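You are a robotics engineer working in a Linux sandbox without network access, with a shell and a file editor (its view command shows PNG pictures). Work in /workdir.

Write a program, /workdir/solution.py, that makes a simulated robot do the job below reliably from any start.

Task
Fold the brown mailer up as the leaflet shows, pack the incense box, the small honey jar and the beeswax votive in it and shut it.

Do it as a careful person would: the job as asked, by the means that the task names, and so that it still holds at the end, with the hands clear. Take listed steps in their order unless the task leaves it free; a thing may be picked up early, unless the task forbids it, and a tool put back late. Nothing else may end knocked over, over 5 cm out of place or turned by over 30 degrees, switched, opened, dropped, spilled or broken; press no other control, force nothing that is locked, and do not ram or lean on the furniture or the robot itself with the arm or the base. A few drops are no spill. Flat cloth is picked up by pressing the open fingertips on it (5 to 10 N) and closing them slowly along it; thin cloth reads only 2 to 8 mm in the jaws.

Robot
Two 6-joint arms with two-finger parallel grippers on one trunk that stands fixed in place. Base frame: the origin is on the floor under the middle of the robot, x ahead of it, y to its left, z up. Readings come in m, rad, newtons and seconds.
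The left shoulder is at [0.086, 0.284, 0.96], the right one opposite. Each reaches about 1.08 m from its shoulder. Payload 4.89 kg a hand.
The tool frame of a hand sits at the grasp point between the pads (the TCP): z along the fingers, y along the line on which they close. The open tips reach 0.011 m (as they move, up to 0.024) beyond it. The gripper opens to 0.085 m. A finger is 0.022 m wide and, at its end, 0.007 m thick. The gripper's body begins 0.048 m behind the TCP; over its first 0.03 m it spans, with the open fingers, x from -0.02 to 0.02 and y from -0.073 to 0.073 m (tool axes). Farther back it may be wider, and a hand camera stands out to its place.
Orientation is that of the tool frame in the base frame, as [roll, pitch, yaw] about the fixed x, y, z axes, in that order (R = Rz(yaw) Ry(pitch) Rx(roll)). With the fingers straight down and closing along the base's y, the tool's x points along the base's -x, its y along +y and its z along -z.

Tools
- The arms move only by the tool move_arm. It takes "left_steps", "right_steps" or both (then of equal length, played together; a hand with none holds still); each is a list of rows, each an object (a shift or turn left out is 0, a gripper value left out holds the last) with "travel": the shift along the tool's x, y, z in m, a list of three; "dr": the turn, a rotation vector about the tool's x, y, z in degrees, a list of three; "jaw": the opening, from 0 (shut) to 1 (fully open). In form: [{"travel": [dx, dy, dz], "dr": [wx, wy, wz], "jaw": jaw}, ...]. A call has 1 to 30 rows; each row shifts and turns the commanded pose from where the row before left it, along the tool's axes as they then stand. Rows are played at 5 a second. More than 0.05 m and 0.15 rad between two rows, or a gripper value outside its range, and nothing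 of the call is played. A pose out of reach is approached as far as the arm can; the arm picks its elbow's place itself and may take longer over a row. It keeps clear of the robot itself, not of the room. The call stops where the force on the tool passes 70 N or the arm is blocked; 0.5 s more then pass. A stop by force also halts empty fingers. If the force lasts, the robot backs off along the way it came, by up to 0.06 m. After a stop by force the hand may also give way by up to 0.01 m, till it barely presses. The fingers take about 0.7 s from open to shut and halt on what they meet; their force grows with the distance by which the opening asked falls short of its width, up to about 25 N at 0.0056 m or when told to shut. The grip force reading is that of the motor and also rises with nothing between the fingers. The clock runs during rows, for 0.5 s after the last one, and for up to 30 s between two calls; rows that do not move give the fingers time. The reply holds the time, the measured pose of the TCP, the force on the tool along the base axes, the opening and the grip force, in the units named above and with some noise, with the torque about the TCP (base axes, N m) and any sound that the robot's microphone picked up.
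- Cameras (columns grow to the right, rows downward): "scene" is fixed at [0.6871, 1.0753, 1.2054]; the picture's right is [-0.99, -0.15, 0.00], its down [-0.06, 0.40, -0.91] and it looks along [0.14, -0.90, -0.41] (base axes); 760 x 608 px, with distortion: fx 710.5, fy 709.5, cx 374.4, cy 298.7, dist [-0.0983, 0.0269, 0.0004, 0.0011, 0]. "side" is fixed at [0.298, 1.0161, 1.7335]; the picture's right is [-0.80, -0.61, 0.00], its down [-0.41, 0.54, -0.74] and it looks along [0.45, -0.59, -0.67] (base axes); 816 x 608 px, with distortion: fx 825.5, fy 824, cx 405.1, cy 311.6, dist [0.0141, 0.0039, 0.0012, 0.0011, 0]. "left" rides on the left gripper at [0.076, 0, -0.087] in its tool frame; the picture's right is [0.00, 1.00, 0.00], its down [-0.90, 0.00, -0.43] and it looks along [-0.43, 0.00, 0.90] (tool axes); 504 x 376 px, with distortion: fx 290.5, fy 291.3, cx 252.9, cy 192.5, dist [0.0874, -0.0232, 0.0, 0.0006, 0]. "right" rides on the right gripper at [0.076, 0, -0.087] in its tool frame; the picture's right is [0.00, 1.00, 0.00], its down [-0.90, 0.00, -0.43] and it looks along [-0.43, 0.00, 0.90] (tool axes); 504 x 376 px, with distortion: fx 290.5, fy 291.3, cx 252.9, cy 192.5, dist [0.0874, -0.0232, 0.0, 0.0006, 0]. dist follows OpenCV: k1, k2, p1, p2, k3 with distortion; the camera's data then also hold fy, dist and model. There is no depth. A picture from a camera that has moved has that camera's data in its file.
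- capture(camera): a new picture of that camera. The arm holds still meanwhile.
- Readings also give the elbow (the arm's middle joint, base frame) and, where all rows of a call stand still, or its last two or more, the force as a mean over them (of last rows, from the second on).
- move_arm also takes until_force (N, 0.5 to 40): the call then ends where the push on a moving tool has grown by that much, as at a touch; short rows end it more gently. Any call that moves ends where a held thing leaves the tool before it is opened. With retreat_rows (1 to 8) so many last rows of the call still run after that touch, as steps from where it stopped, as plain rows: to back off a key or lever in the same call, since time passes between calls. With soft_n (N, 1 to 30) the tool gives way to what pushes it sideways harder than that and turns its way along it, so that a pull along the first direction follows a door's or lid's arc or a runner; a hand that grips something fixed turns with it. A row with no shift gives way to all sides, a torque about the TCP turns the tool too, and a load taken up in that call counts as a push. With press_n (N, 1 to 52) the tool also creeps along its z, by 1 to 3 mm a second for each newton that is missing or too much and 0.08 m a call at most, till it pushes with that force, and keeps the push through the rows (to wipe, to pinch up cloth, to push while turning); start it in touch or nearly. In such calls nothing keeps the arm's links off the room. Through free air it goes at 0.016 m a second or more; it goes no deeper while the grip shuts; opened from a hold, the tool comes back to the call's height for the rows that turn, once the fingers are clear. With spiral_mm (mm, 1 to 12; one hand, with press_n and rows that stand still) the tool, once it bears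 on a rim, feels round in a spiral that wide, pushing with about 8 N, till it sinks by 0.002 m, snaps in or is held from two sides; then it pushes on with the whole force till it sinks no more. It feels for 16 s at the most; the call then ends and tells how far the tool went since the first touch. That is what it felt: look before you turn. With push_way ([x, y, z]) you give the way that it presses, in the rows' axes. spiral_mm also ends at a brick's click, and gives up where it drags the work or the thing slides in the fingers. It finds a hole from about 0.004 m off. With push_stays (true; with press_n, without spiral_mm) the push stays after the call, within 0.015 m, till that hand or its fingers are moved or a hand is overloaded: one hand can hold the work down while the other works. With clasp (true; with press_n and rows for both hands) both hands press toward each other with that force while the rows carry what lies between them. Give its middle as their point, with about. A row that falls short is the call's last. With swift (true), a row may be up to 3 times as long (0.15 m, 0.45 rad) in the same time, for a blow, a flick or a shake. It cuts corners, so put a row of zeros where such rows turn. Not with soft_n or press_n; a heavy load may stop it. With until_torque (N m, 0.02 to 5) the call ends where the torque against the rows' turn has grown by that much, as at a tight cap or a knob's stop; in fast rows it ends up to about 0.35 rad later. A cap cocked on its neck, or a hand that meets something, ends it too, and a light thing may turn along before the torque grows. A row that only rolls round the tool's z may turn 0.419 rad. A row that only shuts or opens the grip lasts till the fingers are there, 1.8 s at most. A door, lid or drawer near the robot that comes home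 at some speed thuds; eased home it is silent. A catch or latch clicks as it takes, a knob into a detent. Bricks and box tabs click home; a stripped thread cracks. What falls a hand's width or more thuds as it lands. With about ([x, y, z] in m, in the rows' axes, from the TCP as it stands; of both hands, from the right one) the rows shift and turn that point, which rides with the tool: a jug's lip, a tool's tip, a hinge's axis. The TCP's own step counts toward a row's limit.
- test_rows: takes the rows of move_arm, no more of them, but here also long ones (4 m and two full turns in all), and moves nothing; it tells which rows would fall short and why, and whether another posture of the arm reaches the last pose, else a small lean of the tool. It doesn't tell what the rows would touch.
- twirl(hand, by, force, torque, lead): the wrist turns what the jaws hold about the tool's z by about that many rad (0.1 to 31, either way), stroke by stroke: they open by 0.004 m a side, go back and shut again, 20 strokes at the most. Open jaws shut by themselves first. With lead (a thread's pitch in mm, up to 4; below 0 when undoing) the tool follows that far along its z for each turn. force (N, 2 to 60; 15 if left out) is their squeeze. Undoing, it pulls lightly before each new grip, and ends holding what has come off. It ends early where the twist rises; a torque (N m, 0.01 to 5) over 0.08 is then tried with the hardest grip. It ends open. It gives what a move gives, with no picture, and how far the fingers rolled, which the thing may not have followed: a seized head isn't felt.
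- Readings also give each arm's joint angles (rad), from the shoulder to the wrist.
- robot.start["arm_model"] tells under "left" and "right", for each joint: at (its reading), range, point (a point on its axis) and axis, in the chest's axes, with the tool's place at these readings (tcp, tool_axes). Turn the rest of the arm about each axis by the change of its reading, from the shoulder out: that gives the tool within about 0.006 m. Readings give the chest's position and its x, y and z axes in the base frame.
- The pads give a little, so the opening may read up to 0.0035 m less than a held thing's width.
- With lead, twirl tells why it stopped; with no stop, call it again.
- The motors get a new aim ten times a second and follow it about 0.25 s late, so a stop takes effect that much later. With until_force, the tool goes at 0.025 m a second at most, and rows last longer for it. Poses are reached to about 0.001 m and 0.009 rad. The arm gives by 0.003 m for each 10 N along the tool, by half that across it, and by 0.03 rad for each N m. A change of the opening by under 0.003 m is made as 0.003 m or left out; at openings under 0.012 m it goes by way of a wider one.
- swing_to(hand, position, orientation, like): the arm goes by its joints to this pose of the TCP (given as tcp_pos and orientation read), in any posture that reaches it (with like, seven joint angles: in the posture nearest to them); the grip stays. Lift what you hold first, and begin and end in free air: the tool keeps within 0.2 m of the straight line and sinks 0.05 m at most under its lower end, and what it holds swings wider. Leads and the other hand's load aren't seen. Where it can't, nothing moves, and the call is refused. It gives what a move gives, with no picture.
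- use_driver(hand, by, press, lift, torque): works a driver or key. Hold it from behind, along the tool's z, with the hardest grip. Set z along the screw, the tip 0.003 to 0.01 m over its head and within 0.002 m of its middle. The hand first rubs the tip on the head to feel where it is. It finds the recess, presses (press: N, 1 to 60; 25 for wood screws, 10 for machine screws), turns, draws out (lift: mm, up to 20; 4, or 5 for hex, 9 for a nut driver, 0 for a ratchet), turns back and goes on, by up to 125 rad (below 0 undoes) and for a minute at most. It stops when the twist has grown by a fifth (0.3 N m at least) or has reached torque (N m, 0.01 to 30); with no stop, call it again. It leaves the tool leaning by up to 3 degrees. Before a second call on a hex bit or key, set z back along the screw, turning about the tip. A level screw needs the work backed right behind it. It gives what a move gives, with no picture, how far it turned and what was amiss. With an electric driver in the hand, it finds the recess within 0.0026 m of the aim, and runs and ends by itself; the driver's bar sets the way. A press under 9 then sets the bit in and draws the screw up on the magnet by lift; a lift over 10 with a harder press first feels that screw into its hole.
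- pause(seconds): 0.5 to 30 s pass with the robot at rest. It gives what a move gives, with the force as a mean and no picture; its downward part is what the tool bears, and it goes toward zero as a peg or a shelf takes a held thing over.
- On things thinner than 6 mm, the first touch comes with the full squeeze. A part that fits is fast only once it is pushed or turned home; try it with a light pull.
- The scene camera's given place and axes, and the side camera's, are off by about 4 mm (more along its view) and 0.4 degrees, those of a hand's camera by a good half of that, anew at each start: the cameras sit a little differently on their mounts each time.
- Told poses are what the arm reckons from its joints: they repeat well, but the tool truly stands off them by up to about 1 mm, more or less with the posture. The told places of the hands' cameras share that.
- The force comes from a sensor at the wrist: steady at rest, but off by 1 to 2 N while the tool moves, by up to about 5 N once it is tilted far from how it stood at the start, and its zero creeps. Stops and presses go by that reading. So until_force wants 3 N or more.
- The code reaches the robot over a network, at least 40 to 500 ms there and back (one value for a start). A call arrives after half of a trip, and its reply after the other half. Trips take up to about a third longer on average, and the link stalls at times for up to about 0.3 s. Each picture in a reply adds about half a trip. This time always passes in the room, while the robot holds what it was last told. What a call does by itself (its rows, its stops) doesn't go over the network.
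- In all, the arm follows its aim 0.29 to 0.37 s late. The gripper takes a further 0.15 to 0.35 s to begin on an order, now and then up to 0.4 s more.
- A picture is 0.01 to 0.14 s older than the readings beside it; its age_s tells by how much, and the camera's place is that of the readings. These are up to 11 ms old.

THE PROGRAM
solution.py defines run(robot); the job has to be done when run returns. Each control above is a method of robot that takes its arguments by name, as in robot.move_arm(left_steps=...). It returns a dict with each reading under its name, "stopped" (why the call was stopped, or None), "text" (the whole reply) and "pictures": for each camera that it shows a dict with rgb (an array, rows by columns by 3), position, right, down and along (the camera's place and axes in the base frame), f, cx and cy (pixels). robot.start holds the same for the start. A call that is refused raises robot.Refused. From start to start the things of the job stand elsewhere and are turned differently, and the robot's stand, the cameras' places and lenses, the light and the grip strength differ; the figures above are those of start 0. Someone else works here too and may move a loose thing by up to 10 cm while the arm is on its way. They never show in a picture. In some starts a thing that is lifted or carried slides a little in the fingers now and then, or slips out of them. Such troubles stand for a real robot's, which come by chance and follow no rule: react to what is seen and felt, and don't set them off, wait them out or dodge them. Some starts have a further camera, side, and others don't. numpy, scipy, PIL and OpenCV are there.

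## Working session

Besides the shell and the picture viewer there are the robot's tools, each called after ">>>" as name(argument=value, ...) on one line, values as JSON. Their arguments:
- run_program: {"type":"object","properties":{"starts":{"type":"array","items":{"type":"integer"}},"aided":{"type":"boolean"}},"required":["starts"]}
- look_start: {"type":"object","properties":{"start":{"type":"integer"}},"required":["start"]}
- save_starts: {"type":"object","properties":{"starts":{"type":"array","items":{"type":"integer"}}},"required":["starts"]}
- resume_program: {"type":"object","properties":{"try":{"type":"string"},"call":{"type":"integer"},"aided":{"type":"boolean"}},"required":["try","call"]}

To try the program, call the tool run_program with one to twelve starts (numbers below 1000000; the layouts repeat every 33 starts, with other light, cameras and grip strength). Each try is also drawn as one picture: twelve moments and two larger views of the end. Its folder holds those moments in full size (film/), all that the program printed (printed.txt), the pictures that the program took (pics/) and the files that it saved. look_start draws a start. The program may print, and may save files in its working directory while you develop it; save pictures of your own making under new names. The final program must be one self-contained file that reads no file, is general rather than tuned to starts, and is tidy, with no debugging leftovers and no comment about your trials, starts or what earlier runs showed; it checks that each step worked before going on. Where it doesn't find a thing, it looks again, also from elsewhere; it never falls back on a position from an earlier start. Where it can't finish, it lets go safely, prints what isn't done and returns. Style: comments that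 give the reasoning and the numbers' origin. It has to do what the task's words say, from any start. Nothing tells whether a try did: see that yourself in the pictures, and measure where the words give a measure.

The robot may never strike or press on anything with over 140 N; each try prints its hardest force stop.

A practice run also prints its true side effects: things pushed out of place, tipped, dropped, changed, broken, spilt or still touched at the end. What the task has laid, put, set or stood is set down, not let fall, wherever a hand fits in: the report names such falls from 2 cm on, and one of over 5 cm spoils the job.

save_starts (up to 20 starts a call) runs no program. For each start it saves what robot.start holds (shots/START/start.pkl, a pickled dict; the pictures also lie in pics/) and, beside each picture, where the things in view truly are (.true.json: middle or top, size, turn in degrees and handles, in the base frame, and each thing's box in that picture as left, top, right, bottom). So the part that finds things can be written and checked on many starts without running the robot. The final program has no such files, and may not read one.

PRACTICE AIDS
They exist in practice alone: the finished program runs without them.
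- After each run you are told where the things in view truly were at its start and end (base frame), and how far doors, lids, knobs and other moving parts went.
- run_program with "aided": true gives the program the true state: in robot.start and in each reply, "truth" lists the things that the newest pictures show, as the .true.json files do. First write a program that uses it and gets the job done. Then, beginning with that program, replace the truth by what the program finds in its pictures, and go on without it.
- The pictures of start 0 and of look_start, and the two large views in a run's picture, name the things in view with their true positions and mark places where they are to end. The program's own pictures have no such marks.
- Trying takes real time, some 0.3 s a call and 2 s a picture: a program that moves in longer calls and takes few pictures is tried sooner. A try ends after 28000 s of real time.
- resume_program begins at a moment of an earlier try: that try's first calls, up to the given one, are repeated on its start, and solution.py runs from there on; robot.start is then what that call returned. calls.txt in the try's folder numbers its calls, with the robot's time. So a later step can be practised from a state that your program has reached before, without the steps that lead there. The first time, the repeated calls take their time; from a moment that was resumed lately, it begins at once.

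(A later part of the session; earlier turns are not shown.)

View /workdir/tmp/m0.png

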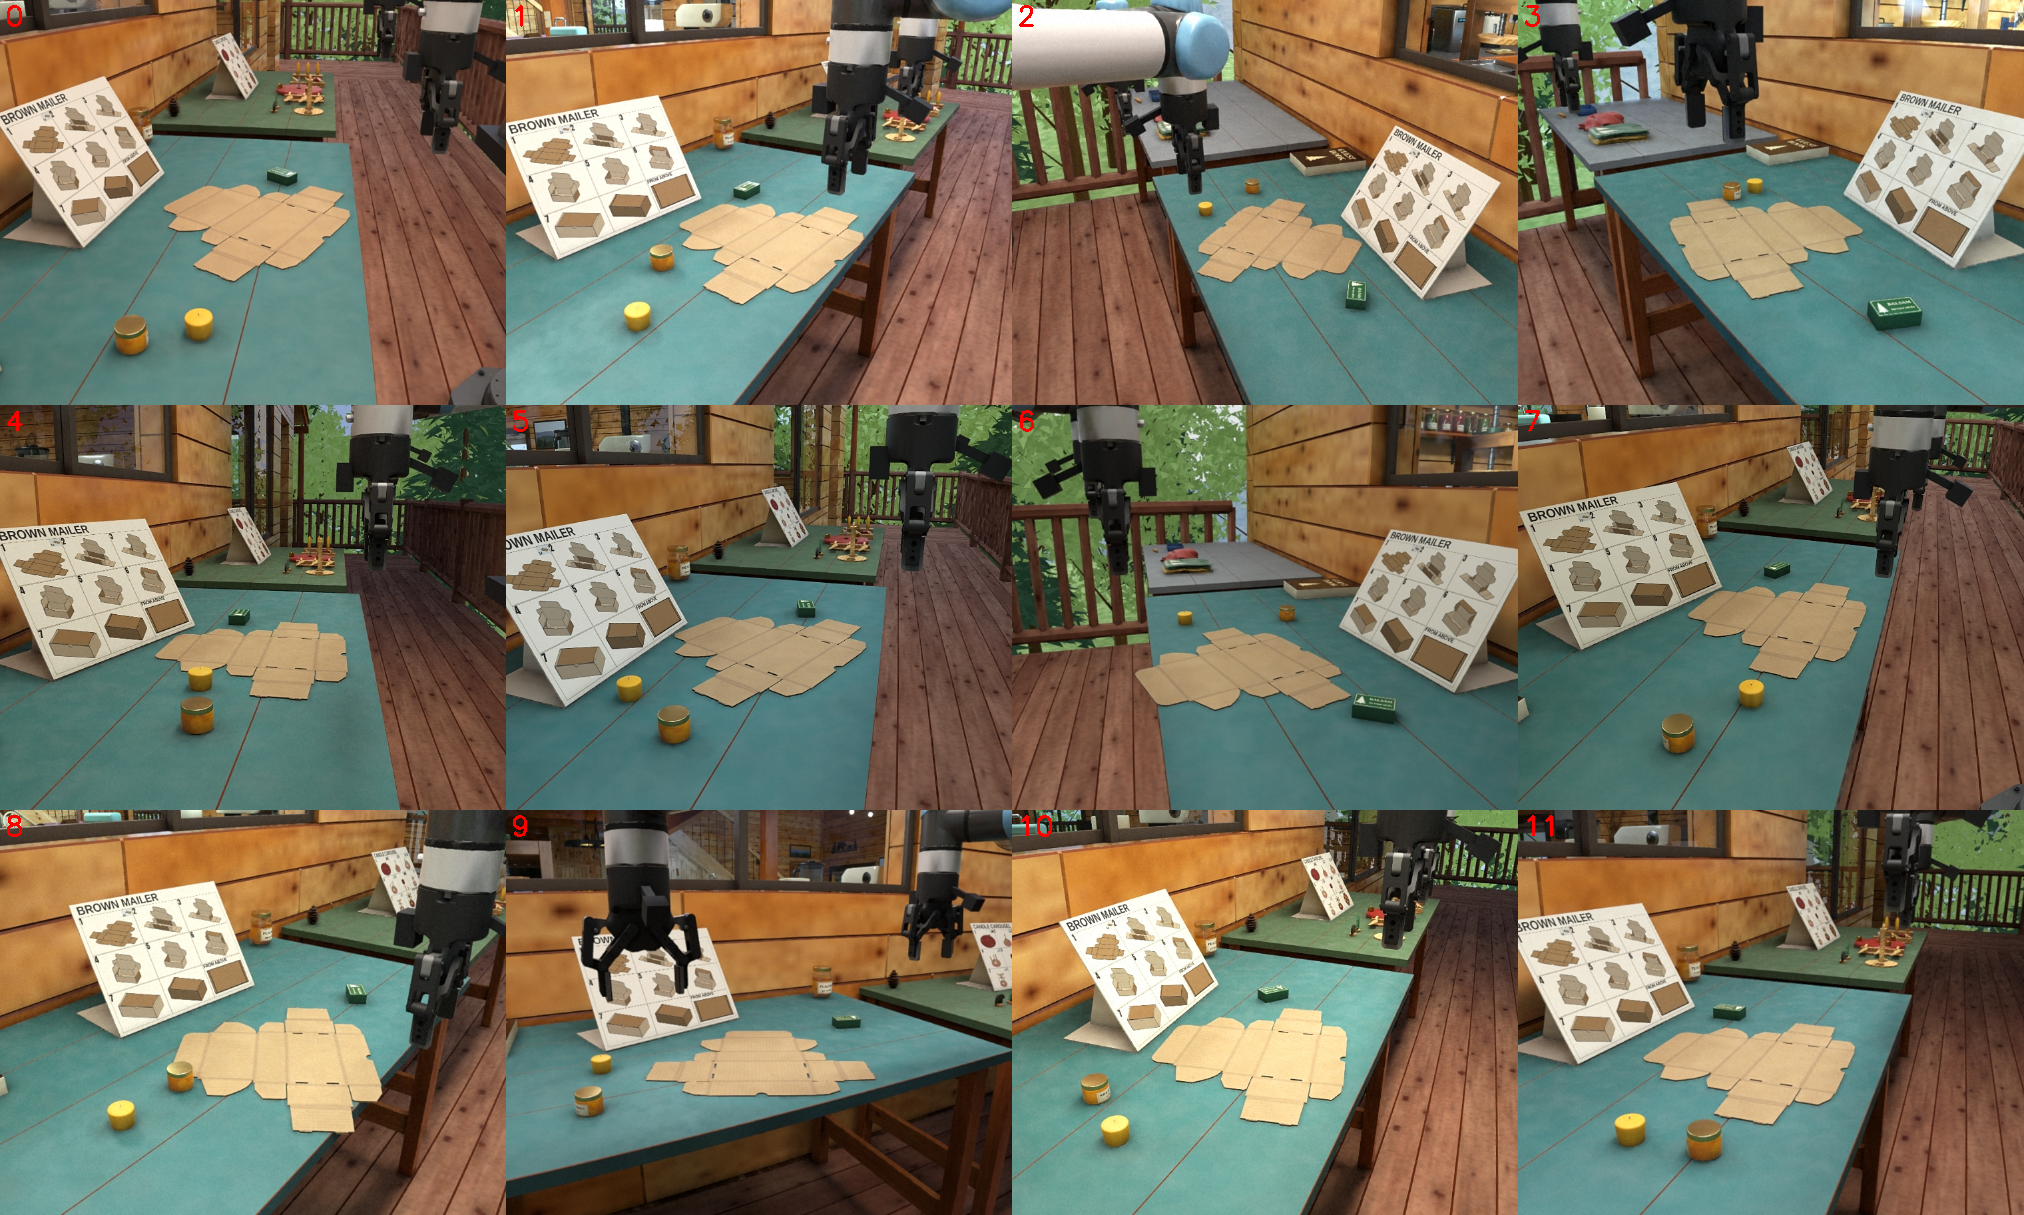

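View /workdir/tmp/m1.png

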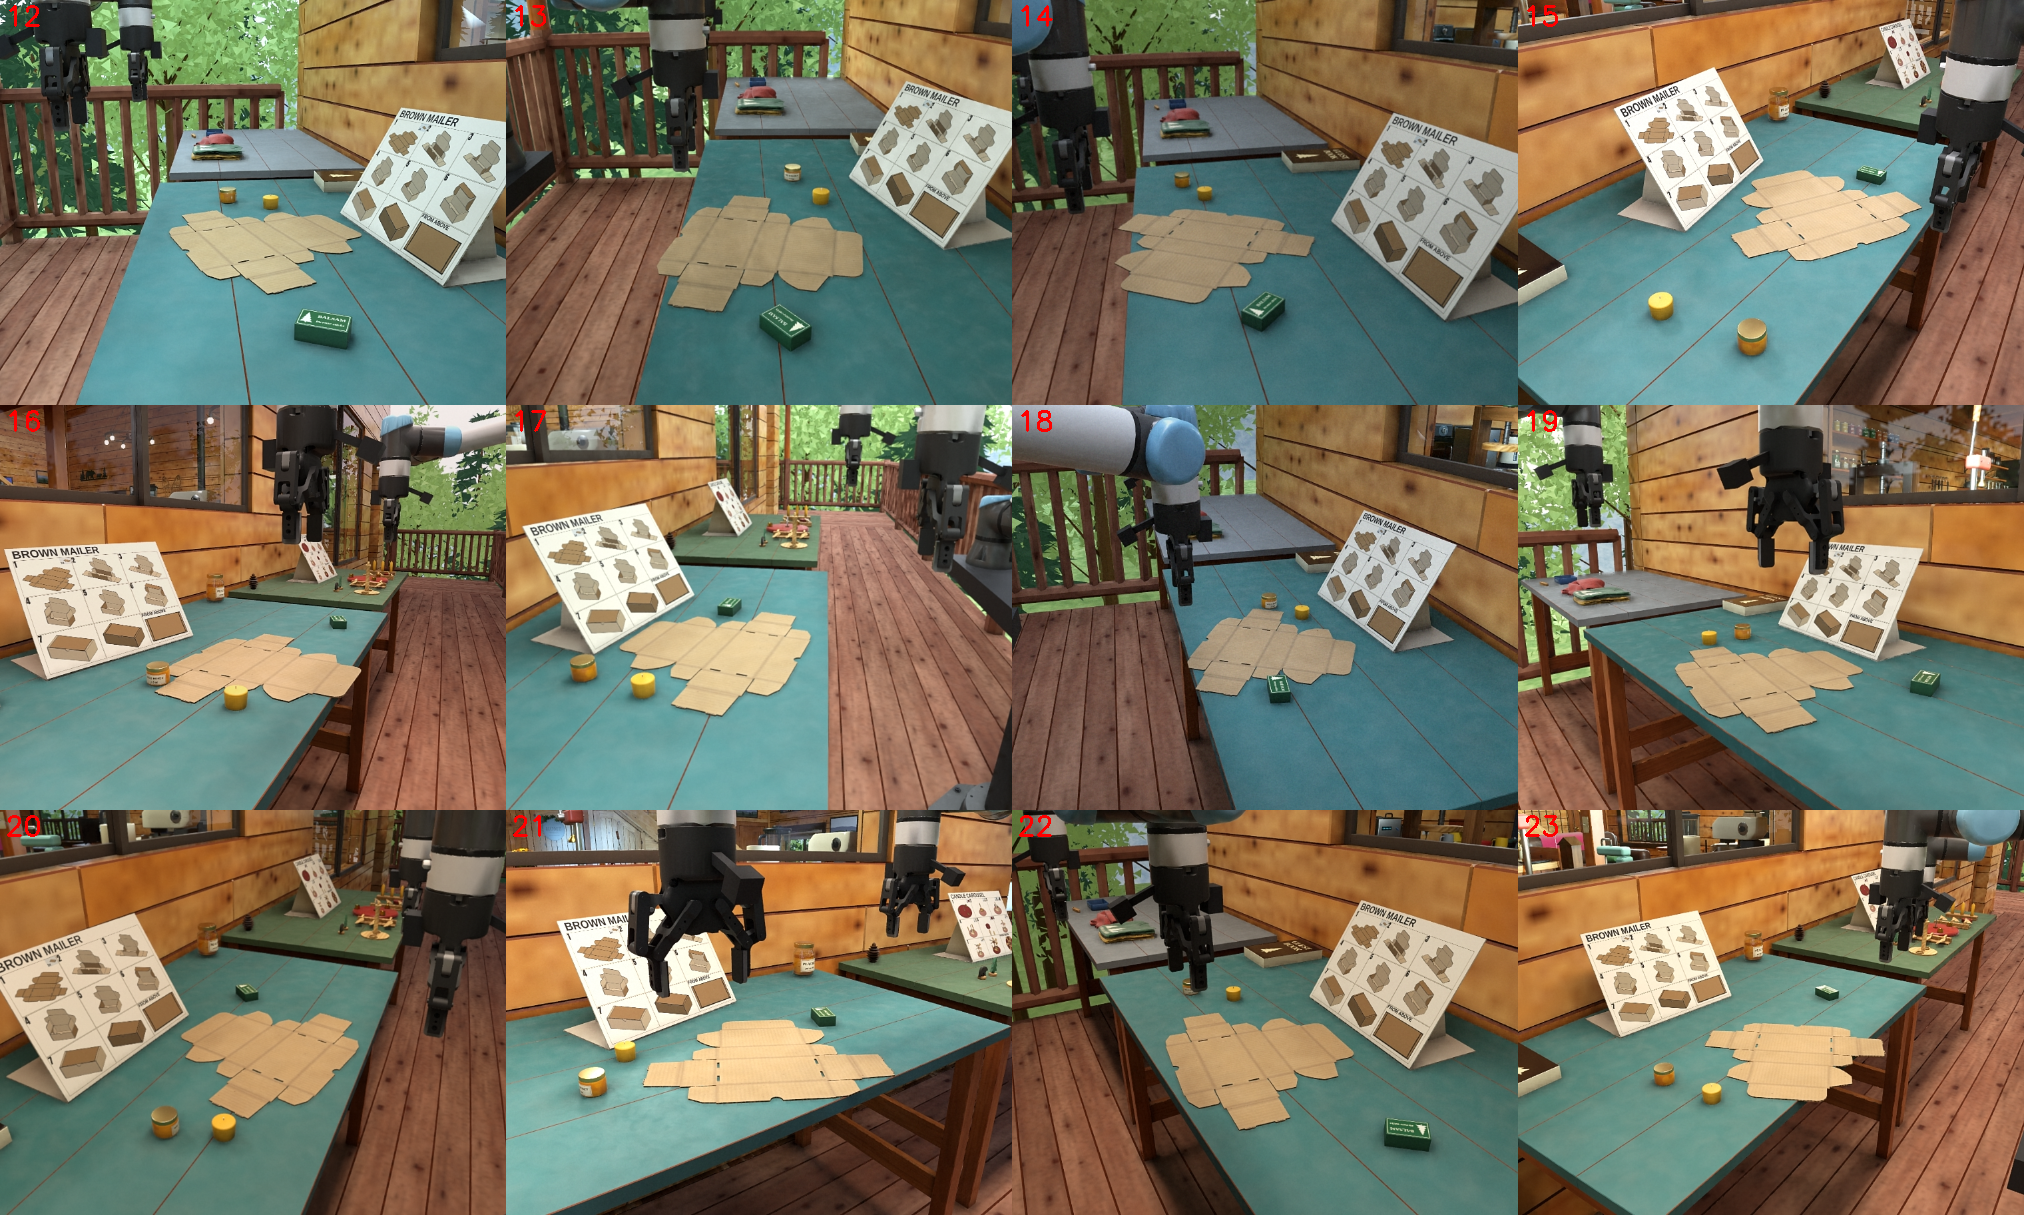

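```bash
cd /workdir && python3 -c "
import json,glob,pickle
for i in range(33):
    th={}
    for f in sorted(glob.glob(f'shots/{i}/pics/*.true.json')):
        for t in json.load(open(f))['things']: th[t['name']]=t
    d=pickle.load(open(f'shots/{i}/start.pkl','rb'))
    m=th['brown mailer']
    print(i,m['centre'],m['size'],m['yaw'],th['brown mailer inside']['size'],[ (n[:7],th[n]['centre'][:2],th[n]['size']) for n in th if 'mailer' not in n], len(th))
"
```

```text
0 [0.764, 0.171, 0.741] [0.206, 0.105, 0.003] -115.0 [0.162, 0.078] [('incense', [0.783, -0.085], [0.07, 0.042, 0.026]), ('small h', [0.937, 0.58], [0.046, 0.046, 0.038]), ('beeswax', [0.847, 0.538], [0.042, 0.042, 0.033])] 15
1 [0.719, 0.2, 0.741] [0.206, 0.105, 0.003] -97.0 [0.162, 0.078] [('incense', [0.959, -0.003], [0.07, 0.042, 0.026]), ('small h', [0.903, 0.407], [0.046, 0.046, 0.038]), ('beeswax', [0.815, 0.566], [0.042, 0.042, 0.033])] 16
2 [0.803, 0.332, 0.741] [0.206, 0.105, 0.003] -137.0 [0.162, 0.078] [('incense', [0.907, -0.018], [0.07, 0.042, 0.026]), ('small h', [0.883, 0.607], [0.046, 0.046, 0.038]), ('beeswax', [0.701, 0.505], [0.042, 0.042, 0.033])] 11
3 [0.751, 0.258, 0.741] [0.206, 0.105, 0.003] -100.0 [0.162, 0.078] [('incense', [0.817, -0.125], [0.07, 0.042, 0.026]), ('small h', [0.861, 0.47], [0.046, 0.046, 0.038]), ('beeswax', [0.936, 0.481], [0.042, 0.042, 0.033])] 14
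4 [0.761, 0.202, 0.741] [0.206, 0.105, 0.003] -89.0 [0.162, 0.078] [('incense', [0.916, -0.022], [0.07, 0.042, 0.026]), ('small h', [0.856, 0.552], [0.046, 0.046, 0.038]), ('beeswax', [0.893, 0.413], [0.042, 0.042, 0.033])] 16
5 [0.775, 0.097, 0.741] [0.206, 0.105, 0.003] -112.0 [0.162, 0.078] [('incense', [0.795, -0.171], [0.07, 0.042, 0.026]), ('small h', [0.869, 0.425], [0.046, 0.046, 0.038]), ('beeswax', [0.992, 0.347], [0.042, 0.042, 0.033])] 15
6 [0.837, 0.289, 0.741] [0.206, 0.105, 0.003] 105.0 [0.162, 0.078] [('incense', [0.947, 0.009], [0.07, 0.042, 0.026]), ('small h', [0.989, 0.561], [0.046, 0.046, 0.038]), ('beeswax', [0.699, 0.605], [0.042, 0.042, 0.033])] 16
7 [0.757, 0.182, 0.741] [0.206, 0.105, 0.003] -92.0 [0.162, 0.078] [('incense', [0.918, -0.083], [0.07, 0.042, 0.026]), ('small h', [0.835, 0.632], [0.046, 0.046, 0.038]), ('beeswax', [0.772, 0.501], [0.042, 0.042, 0.033])] 16
8 [0.734, 0.228, 0.741] [0.206, 0.105, 0.003] -56.0 [0.162, 0.078] [('incense', [0.797, -0.097], [0.07, 0.042, 0.026]), ('small h', [0.871, 0.457], [0.046, 0.046, 0.038]), ('beeswax', [0.868, 0.591], [0.042, 0.042, 0.033])] 16
9 [0.768, 0.264, 0.741] [0.206, 0.105, 0.003] -116.0 [0.162, 0.078] [('incense', [0.943, -0.101], [0.07, 0.042, 0.026]), ('small h', [0.744, 0.605], [0.046, 0.046, 0.038]), ('beeswax', [0.916, 0.564], [0.042, 0.042, 0.033])] 16
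10 [0.759, 0.183, 0.741] [0.206, 0.105, 0.003] -77.0 [0.162, 0.078] [('incense', [0.911, -0.086], [0.07, 0.042, 0.026]), ('small h', [1.006, 0.472], [0.046, 0.046, 0.038]), ('beeswax', [0.9, 0.545], [0.042, 0.042, 0.033])] 15
11 [0.772, 0.211, 0.741] [0.206, 0.105, 0.003] -88.0 [0.162, 0.078] [('incense', [0.995, -0.009], [0.07, 0.042, 0.026]), ('small h', [0.776, 0.538], [0.046, 0.046, 0.038]), ('beeswax', [0.885, 0.55], [0.042, 0.042, 0.033])] 16
12 [0.805, 0.223, 0.741] [0.206, 0.105, 0.003] -70.0 [0.162, 0.078] [('incense', [0.896, -0.135], [0.07, 0.042, 0.026]), ('small h', [0.806, 0.544], [0.046, 0.046, 0.038]), ('beeswax', [0.915, 0.471], [0.042, 0.042, 0.033])] 16
13 [0.703, 0.104, 0.741] [0.206, 0.105, 0.003] -103.0 [0.162, 0.078] [('incense', [0.795, -0.184], [0.07, 0.042, 0.026]), ('small h', [0.866, 0.457], [0.046, 0.046, 0.038]), ('beeswax', [0.921, 0.298], [0.042, 0.042, 0.033])] 16
14 [0.785, 0.332, 0.741] [0.206, 0.105, 0.003] 150.0 [0.162, 0.078] [('incense', [0.824, -0.001], [0.07, 0.042, 0.026]), ('small h', [0.738, 0.68], [0.046, 0.046, 0.038]), ('beeswax', [0.792, 0.557], [0.042, 0.042, 0.033])] 16
15 [0.778, 0.237, 0.741] [0.206, 0.105, 0.003] -119.0 [0.162, 0.078] [('incense', [0.792, -0.02], [0.07, 0.042, 0.026]), ('small h', [0.708, 0.645], [0.046, 0.046, 0.038]), ('beeswax', [0.878, 0.674], [0.042, 0.042, 0.033])] 15
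16 [0.842, 0.251, 0.741] [0.206, 0.105, 0.003] 88.0 [0.162, 0.078] [('incense', [0.714, -0.174], [0.07, 0.042, 0.026]), ('small h', [0.924, 0.436], [0.046, 0.046, 0.038]), ('beeswax', [0.735, 0.456], [0.042, 0.042, 0.033])] 16
17 [0.767, 0.232, 0.741] [0.206, 0.105, 0.003] -101.0 [0.162, 0.078] [('incense', [0.854, -0.002], [0.07, 0.042, 0.026]), ('small h', [1.052, 0.387], [0.046, 0.046, 0.038]), ('beeswax', [0.916, 0.421], [0.042, 0.042, 0.033])] 14
18 [0.746, 0.275, 0.741] [0.206, 0.105, 0.003] -121.0 [0.162, 0.078] [('incense', [0.757, 0.039], [0.07, 0.042, 0.026]), ('small h', [0.875, 0.505], [0.046, 0.046, 0.038]), ('beeswax', [0.942, 0.403], [0.042, 0.042, 0.033])] 16
19 [0.74, 0.198, 0.741] [0.206, 0.105, 0.003] -103.0 [0.162, 0.078] [('incense', [0.997, -0.084], [0.07, 0.042, 0.026]), ('small h', [0.932, 0.451], [0.046, 0.046, 0.038]), ('beeswax', [0.83, 0.466], [0.042, 0.042, 0.033])] 16
20 [0.75, 0.199, 0.741] [0.206, 0.105, 0.003] -101.0 [0.162, 0.078] [('incense', [0.98, -0.06], [0.07, 0.042, 0.026]), ('small h', [0.868, 0.521], [0.046, 0.046, 0.038]), ('beeswax', [0.77, 0.487], [0.042, 0.042, 0.033])] 16
21 [0.749, 0.18, 0.741] [0.206, 0.105, 0.003] -120.0 [0.162, 0.078] [('incense', [0.89, -0.088], [0.07, 0.042, 0.026]), ('small h', [0.856, 0.482], [0.046, 0.046, 0.038]), ('beeswax', [0.958, 0.389], [0.042, 0.042, 0.033])] 16
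22 [0.737, 0.138, 0.741] [0.206, 0.105, 0.003] -99.0 [0.162, 0.078] [('incense', [0.881, -0.24], [0.07, 0.042, 0.026]), ('small h', [0.808, 0.53], [0.046, 0.046, 0.038]), ('beeswax', [0.895, 0.427], [0.042, 0.042, 0.033])] 16
23 [0.743, 0.298, 0.741] [0.206, 0.105, 0.003] 28.0 [0.162, 0.078] [('incense', [0.836, -0.054], [0.07, 0.042, 0.026]), ('small h', [0.886, 0.632], [0.046, 0.046, 0.038]), ('beeswax', [0.747, 0.628], [0.042, 0.042, 0.033])] 15
24 [0.793, 0.216, 0.741] [0.206, 0.105, 0.003] -87.0 [0.162, 0.078] [('incense', [0.924, -0.079], [0.07, 0.042, 0.026]), ('small h', [0.88, 0.431], [0.046, 0.046, 0.038]), ('beeswax', [0.693, 0.542], [0.042, 0.042, 0.033])] 15
25 [0.765, 0.251, 0.741] [0.206, 0.105, 0.003] -107.0 [0.162, 0.078] [('incense', [0.907, -0.084], [0.07, 0.042, 0.026]), ('small h', [0.992, 0.58], [0.046, 0.046, 0.038]), ('beeswax', [0.92, 0.402], [0.042, 0.042, 0.033])] 15
26 [0.769, 0.119, 0.741] [0.206, 0.105, 0.003] -82.0 [0.162, 0.078] [('incense', [0.815, -0.222], [0.07, 0.042, 0.026]), ('small h', [0.672, 0.429], [0.046, 0.046, 0.038]), ('beeswax', [0.901, 0.37], [0.042, 0.042, 0.033])] 16
27 [0.72, -0.338, 0.741] [0.206, 0.105, 0.003] -72.0 [0.162, 0.078] [('incense', [0.946, -0.573], [0.07, 0.042, 0.026]), ('small h', [0.782, -0.025], [0.046, 0.046, 0.038]), ('beeswax', [0.92, -0.062], [0.042, 0.042, 0.033])] 16
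28 [0.787, 0.137, 0.741] [0.206, 0.105, 0.003] -88.0 [0.162, 0.078] [('incense', [0.989, -0.18], [0.07, 0.042, 0.026]), ('small h', [0.848, 0.467], [0.046, 0.046, 0.038]), ('beeswax', [0.92, 0.359], [0.042, 0.042, 0.033])] 15
29 [0.728, 0.15, 0.741] [0.206, 0.105, 0.003] -87.0 [0.162, 0.078] [('incense', [0.858, -0.131], [0.07, 0.042, 0.026]), ('small h', [1.014, 0.314], [0.046, 0.046, 0.038]), ('beeswax', [0.815, 0.362], [0.042, 0.042, 0.033])] 16
30 [0.71, 0.189, 0.741] [0.206, 0.105, 0.003] -98.0 [0.162, 0.078] [('incense', [0.801, -0.047], [0.07, 0.042, 0.026]), ('small h', [0.83, 0.468], [0.046, 0.046, 0.038]), ('beeswax', [0.916, 0.475], [0.042, 0.042, 0.033])] 16
31 [0.787, 0.23, 0.741] [0.206, 0.105, 0.003] -85.0 [0.162, 0.078] [('incense', [1.007, -0.016], [0.07, 0.042, 0.026]), ('small h', [0.802, 0.518], [0.046, 0.046, 0.038]), ('beeswax', [0.908, 0.428], [0.042, 0.042, 0.033])] 15
32 [0.79, 0.19, 0.741] [0.206, 0.105, 0.003] -90.0 [0.162, 0.078] [('incense', [0.918, -0.047], [0.07, 0.042, 0.026]), ('small h', [0.952, 0.426], [0.046, 0.046, 0.038]), ('beeswax', [0.8, 0.494], [0.042, 0.042, 0.033])] 15
```

```bash
cd /workdir && cat > solution.py <<'EOF'
import numpy as np
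from scipy.spatial.transform import Rotation as Rot
def run(robot):
    print(robot.start.keys())
    print(robot.start.get('truth'))
    print([a for a in dir(robot) if not a.startswith('_')])
    # look at leaflet with left camera
    def look(hand,pos,target,up):
        pos=np.array(pos,float);a=np.array(target)-pos;a/=np.linalg.norm(a)
        r=np.cross(a,up);r/=np.linalg.norm(r);d=np.cross(a,r)
        C=np.array([[0,1,0],[-0.903,0,-0.4295],[-0.4295,0,0.903]]).T
        R=np.array([r,d,a]).T@C.T
        p=pos-R@np.array([0.076,0,-0.087])
        try:
            o=robot.swing_to(hand=hand,position=list(p),orientation=list(Rot.from_matrix(R).as_euler('xyz')))
            print(o['text'])
            o=robot.capture(camera=hand)
            print(o['text'], o.keys())
        except robot.Refused as e: print('refused',e)
    look('left',[0.80,0.2,1.1],[0.82,0.17,0.74],[-1,0,0])
    look('left',[0.85,0.2,1.02],[1.1,0.2,0.86],[0,0,1])
    look('left',[0.90,0.2,1.0],[1.1,0.2,0.86],[0,0,1])
EOF
```

```text
(no output)
```

>>> run_program(starts=[0], aided=true)

```text
start 0: the program ran to its end; ended at 6 s after 5 calls; force stops 0; side effects: none; picture: runs/003_start0/film.png
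truly, at the start (base frame, m): brown mailer middle [0.764, 0.171, 0.741], turned -115.0 degrees; incense box middle [0.783, -0.085, 0.753], turned -32.0 degrees; brown mailer inside top [0.768, 0.17, 0.743], turned -115.0 degrees; small honey jar middle [0.937, 0.58, 0.759], turned -38.0 degrees; beeswax votive middle [0.847, 0.538, 0.756], turned -171.0 degrees; brown mailer left front ear middle [0.744, 0.317, 0.741], turned to -0.0 degrees (shut 90.0, open 0.0); brown mailer front wall middle [0.69, 0.207, 0.741], turned to -0.0 degrees (shut 90.0, open 0.0); brown mailer right inner wall middle [0.678, -0.01, 0.741], turned to 0.0 degrees (shut 90.0, open 0.0); brown mailer right wall top middle [0.692, 0.02, 0.741], turned to 0.0 degrees (shut 90.0, open 0.0); brown mailer right front ear middle [0.638, 0.095, 0.741], turned to -0.0 degrees (shut 90.0, open 0.0); brown mailer right outer wall middle [0.707, 0.05, 0.741], turned to -0.0 degrees (shut 90.0, open 0.0); brown mailer left outer wall middle [0.822, 0.292, 0.741], turned to -0.0 degrees (shut 90.0, open 0.0); brown mailer left wall top middle [0.837, 0.323, 0.741], turned to 0.0 degrees (shut 90.0, open 0.0); brown mailer right back ear middle [0.785, 0.025, 0.741], turned to 0.0 degrees (shut 90.0, open 0.0); brown mailer left inner wall middle [0.851, 0.353, 0.741], turned to 0.0 degrees (shut 90.0, open 0.0)
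truly, at the end (base frame, m): brown mailer middle [0.764, 0.171, 0.741], turned -115.0 degrees; incense box middle [0.783, -0.085, 0.753], turned -32.0 degrees; brown mailer inside top [0.768, 0.17, 0.743], turned -115.0 degrees; small honey jar middle [0.937, 0.58, 0.759], turned -38.0 degrees; beeswax votive middle [0.847, 0.538, 0.756], turned -171.0 degrees; brown mailer left lid wing middle [0.962, 0.204, 0.741], turned to 0.0 degrees (shut 90.0, open 0.0); brown mailer left back ear middle [0.891, 0.247, 0.741], turned to 0.0 degrees (shut 90.0, open 0.0); brown mailer lid middle [0.913, 0.1, 0.741], turned to -0.0 degrees (shut 90.0, open 0.0); brown mailer tuck flap middle [0.983, 0.067, 0.741], turned to -0.0 degrees (shut 90.0, open 0.0); brown mailer back wall middle [0.839, 0.135, 0.741], turned to -0.0 degrees (shut 90.0, open 0.0); brown mailer left outer wall middle [0.822, 0.292, 0.741], turned to -0.0 degrees (shut 90.0, open 0.0); brown mailer left wall top middle [0.837, 0.323, 0.741], turned to 0.0 degrees (shut 90.0, open 0.0); brown mailer left inner wall middle [0.851, 0.353, 0.741], turned to 0.0 degrees (shut 90.0, open 0.0); mailer leaflet middle [1.217, 0.12, 0.873], turned -94.0 degrees; brown mailer right lid wing middle [0.864, -0.003, 0.741], turned to 0.0 degrees (shut 90.0, open 0.0); brown mailer right back ear middle [0.785, 0.025, 0.741], turned to 0.0 degrees (shut 90.0, open 0.0)
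truly, parts that move: brown mailer left front ear turns from 90 (shut) to 0 (open) degrees: -0 at the start, -0 to -0 on the way, -0 at the end; brown mailer front wall turns from 90 (shut) to 0 (open) degrees: -0 at the start, -0 to -0 on the way, -0 at the end; brown mailer right inner wall turns from 90 (shut) to 0 (open) degrees: 0 at the start, 0 to 0 on the way, 0 at the end; brown mailer right wall top turns from 90 (shut) to 0 (open) degrees: 0 at the start, 0 to 0 on the way, 0 at the end; brown mailer right front ear turns from 90 (shut) to 0 (open) degrees: -0 at the start, -0 to -0 on the way, -0 at the end; brown mailer right outer wall turns from 90 (shut) to 0 (open) degrees: -0 at the start, -0 to -0 on the way, -0 at the end; brown mailer left outer wall turns from 90 (shut) to 0 (open) degrees: -0 at the start, -0 to -0 on the way, -0 at the end; brown mailer left wall top turns from 90 (shut) to 0 (open) degrees: 0 at the start, 0 to 0 on the way, 0 at the end
: [90.0, 0.0]}, {'name': 'brown mailer left outer wall', 'centre': [0.822, 0.292, 0.741], 'moves': 'turns', 'axis': [0.9, -0.43, 0.0], 'pivot': [0.809, 0.264, 0.741], 'now': -0.0, 'shut_open': [90.0, 0.0]}, {'name': 'brown mailer left wall top', 'centre': [0.837, 0.323, 0.741], 'moves': 'turns', 'axis': [0.9, -0.43, 0.0], 'pivot': [0.835, 0.32, 0.741], 'now': 0.0, 'shut_open': [90.0, 0.0]}, {'name': 'brown mailer right back ear', 'centre': [0.785, 0.025, 0.741], 'handles': [[0.774, 0.011, 0.741]], 'moves': 'turns', 'axis': [-0.9, 0.43, 0.0], 'pivot': [0.797, 0.045, 0.741], 'now': 0.0, 'shut_open': [90.0, 0.0]}, {'name': 'brown mailer left inner wall', 'centre': [0.851, 0.353, 0.741], 'handles': [[0.86, 0.373, 0.741]], 'moves': 'turns', 'axis': [0.9, -0.43, 0.0], 'pivot': [0.838, 0.326, 0.741],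 'now': 0.0, 'shut_open': [90.0, 0.0]}]
['Refused', 'start']
refused it found no way there; nothing moved
clock: 4.6
left_tcp_pos: [0.9272, 0.2002, 0.9341]
left_orientation: [-3.141, -1.447, 0.0]
left_contact_force: [-2.7, -2.9, 1.6]
left_torque: [0.06, 0.1, 0.51]
left_finger_gap: 0.0852
left_gripper_force: 0.1
left_joint angles: [0.134, 0.836, 0.0, 1.215, 0.356, -1.703, 0.017]
left_elbow: [0.3719, 0.3708, 1.245]
right_tcp_pos: [0.5565, -0.0666, 1.0783]
right_orientation: [3.14, 0.0, 3.14]
right_contact_force: [-0.2, -0.3, -0.1]
right_torque: [0.07, -0.03, -0.02]
right_finger_gap: 0.0852
right_gripper_force: 0.0
right_joint angles: [0.396, 0.251, 0.0, 1.45, 1.702, 1.569, 0.398]
right_elbow: [0.1548, -0.3729, 1.3719]
chest position: [0.0001, -0.0001, 0.9599]
chest axes: [[1.0, 0.0, 0.0], [0.0, 1.0, 0.0], [0.0, 0.0, 1.0]]
taken dict_keys(['stopped', 'text', 'taken', 'truth', 'pictures'])
clock: 5.8
left_tcp_pos: [0.9732, 0.2, 0.9101]
left_orientation: [-3.128, -1.4, -0.014]
left_contact_force: [-2.8, -2.9, 1.8]
left_torque: [0.07, 0.13, 0.48]
left_finger_gap: 0.0852
left_gripper_force: 0.1
left_joint angles: [0.126, 0.974, 0.0, 0.988, 0.218, -1.696, 0.019]
left_elbow: [0.4081, 0.3691, 1.199]
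right_tcp_pos: [0.5566, -0.0666, 1.0783]
right_orientation: [3.14, 0.0, 3.14]
right_contact_force: [0.3, -0.3, -0.1]
right_torque: [0.06, 0.02, -0.02]
right_finger_gap: 0.0852
right_gripper_force: 0.0
right_joint angles: [0.396, 0.251, 0.0, 1.45, 1.702, 1.569, 0.398]
right_elbow: [0.1548, -0.3729, 1.3719]
chest position: [0.0002, -0.0001, 0.9599]
chest axes: [[1.0, 0.0, -0.0001], [0.0, 1.0, 0.0], [0.0001, 0.0, 1.0]]
taken dict_keys(['stopped', 'text', 'taken', 'truth', 'pictures'])
```

```bash
cd /workdir && ls -R runs/003_start0; cat runs/003_start0/calls.txt; head -c 1200 runs/003_start0/printed.txt; python3 -c "
import cv2,glob
fs=sorted(glob.glob('runs/003_start0/pics/*left.png'));print(fs)
im=cv2.imread(fs[-1]);cv2.imwrite('tmp/a.png',cv2.resize(im,None,fx=3,fy=3,interpolation=cv2.INTER_CUBIC))
"
```

```text
runs/003_start0:
calls.txt
film
film.png
pics
printed.txt
solution.py

runs/003_start0/film:
00_0s.png
01_0s.png
02_0s.png
03_6s.png
04_6s.png
05_6s.png
06_6s.png
07_6s.png
08_6s.png
09_6s.png
10_6s.png
11_6s.png

runs/003_start0/pics:
000_left.json
000_left.png
000_right.json
000_right.png
000_scene.json
000_scene.png
000_side.json
000_side.png
003_left.json
003_left.png
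006_left.json
006_left.png
1 4.6 s swing_to
2 4.7 s capture
3 5.8 s swing_to
4 5.9 s capture
dict_keys(['stopped', 'text', 'clock', 'left_tcp_pos', 'left_orientation', 'left_contact_force', 'left_torque', 'left_finger_gap', 'left_gripper_force', 'left_joint angles', 'left_elbow', 'right_tcp_pos', 'right_orientation', 'right_contact_force', 'right_torque', 'right_finger_gap', 'right_gripper_force', 'right_joint angles', 'right_elbow', 'chest position', 'chest axes', 'truth', 'pictures', 'arm_model'])
[{'name': 'brown mailer', 'centre': [0.764, 0.171, 0.741], 'size': [0.206, 0.105, 0.003], 'yaw': -115.0, 'tilt': 0, 'foot_top_z': [0.74, 0.743]}, {'name': 'incense box', 'centre': [0.783, -0.085, 0.753], 'size': [0.07, 0.042, 0.026], 'yaw': -32.0, 'tilt': 0, 'foot_top_z': [0.74, 0.766]}, {'name': 'brown mailer inside', 'top': [0.768, 0.17, 0.743], 'size': [0.162, 0.078], 'yaw': -115.0}, {'name': 'small honey jar', 'centre': [0.937, 0.58, 0.759], 'size': [0.046, 0.046, 0.038], 'yaw': -38.0, 'tilt': 0, 'foot_top_z': [0.74, 0.778]}, {'name': 'beeswax votive', 'centre': [0.847, 0.538, 0.756], 'size': [0.042, 0.042, 0.033], 'yaw': -171.0, 'tilt': 0, 'foot_top_z': [0.74, 0.773]}, {'name': 'brown mailer left front ear', 'centre': [0.744, 0.317, 0.741], 'handles': [[0.755, 0.331, 0.741['runs/003_start0/pics/000_left.png', 'runs/003_start0/pics/003_left.png', 'runs/003_start0/pics/006_left.png']
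```

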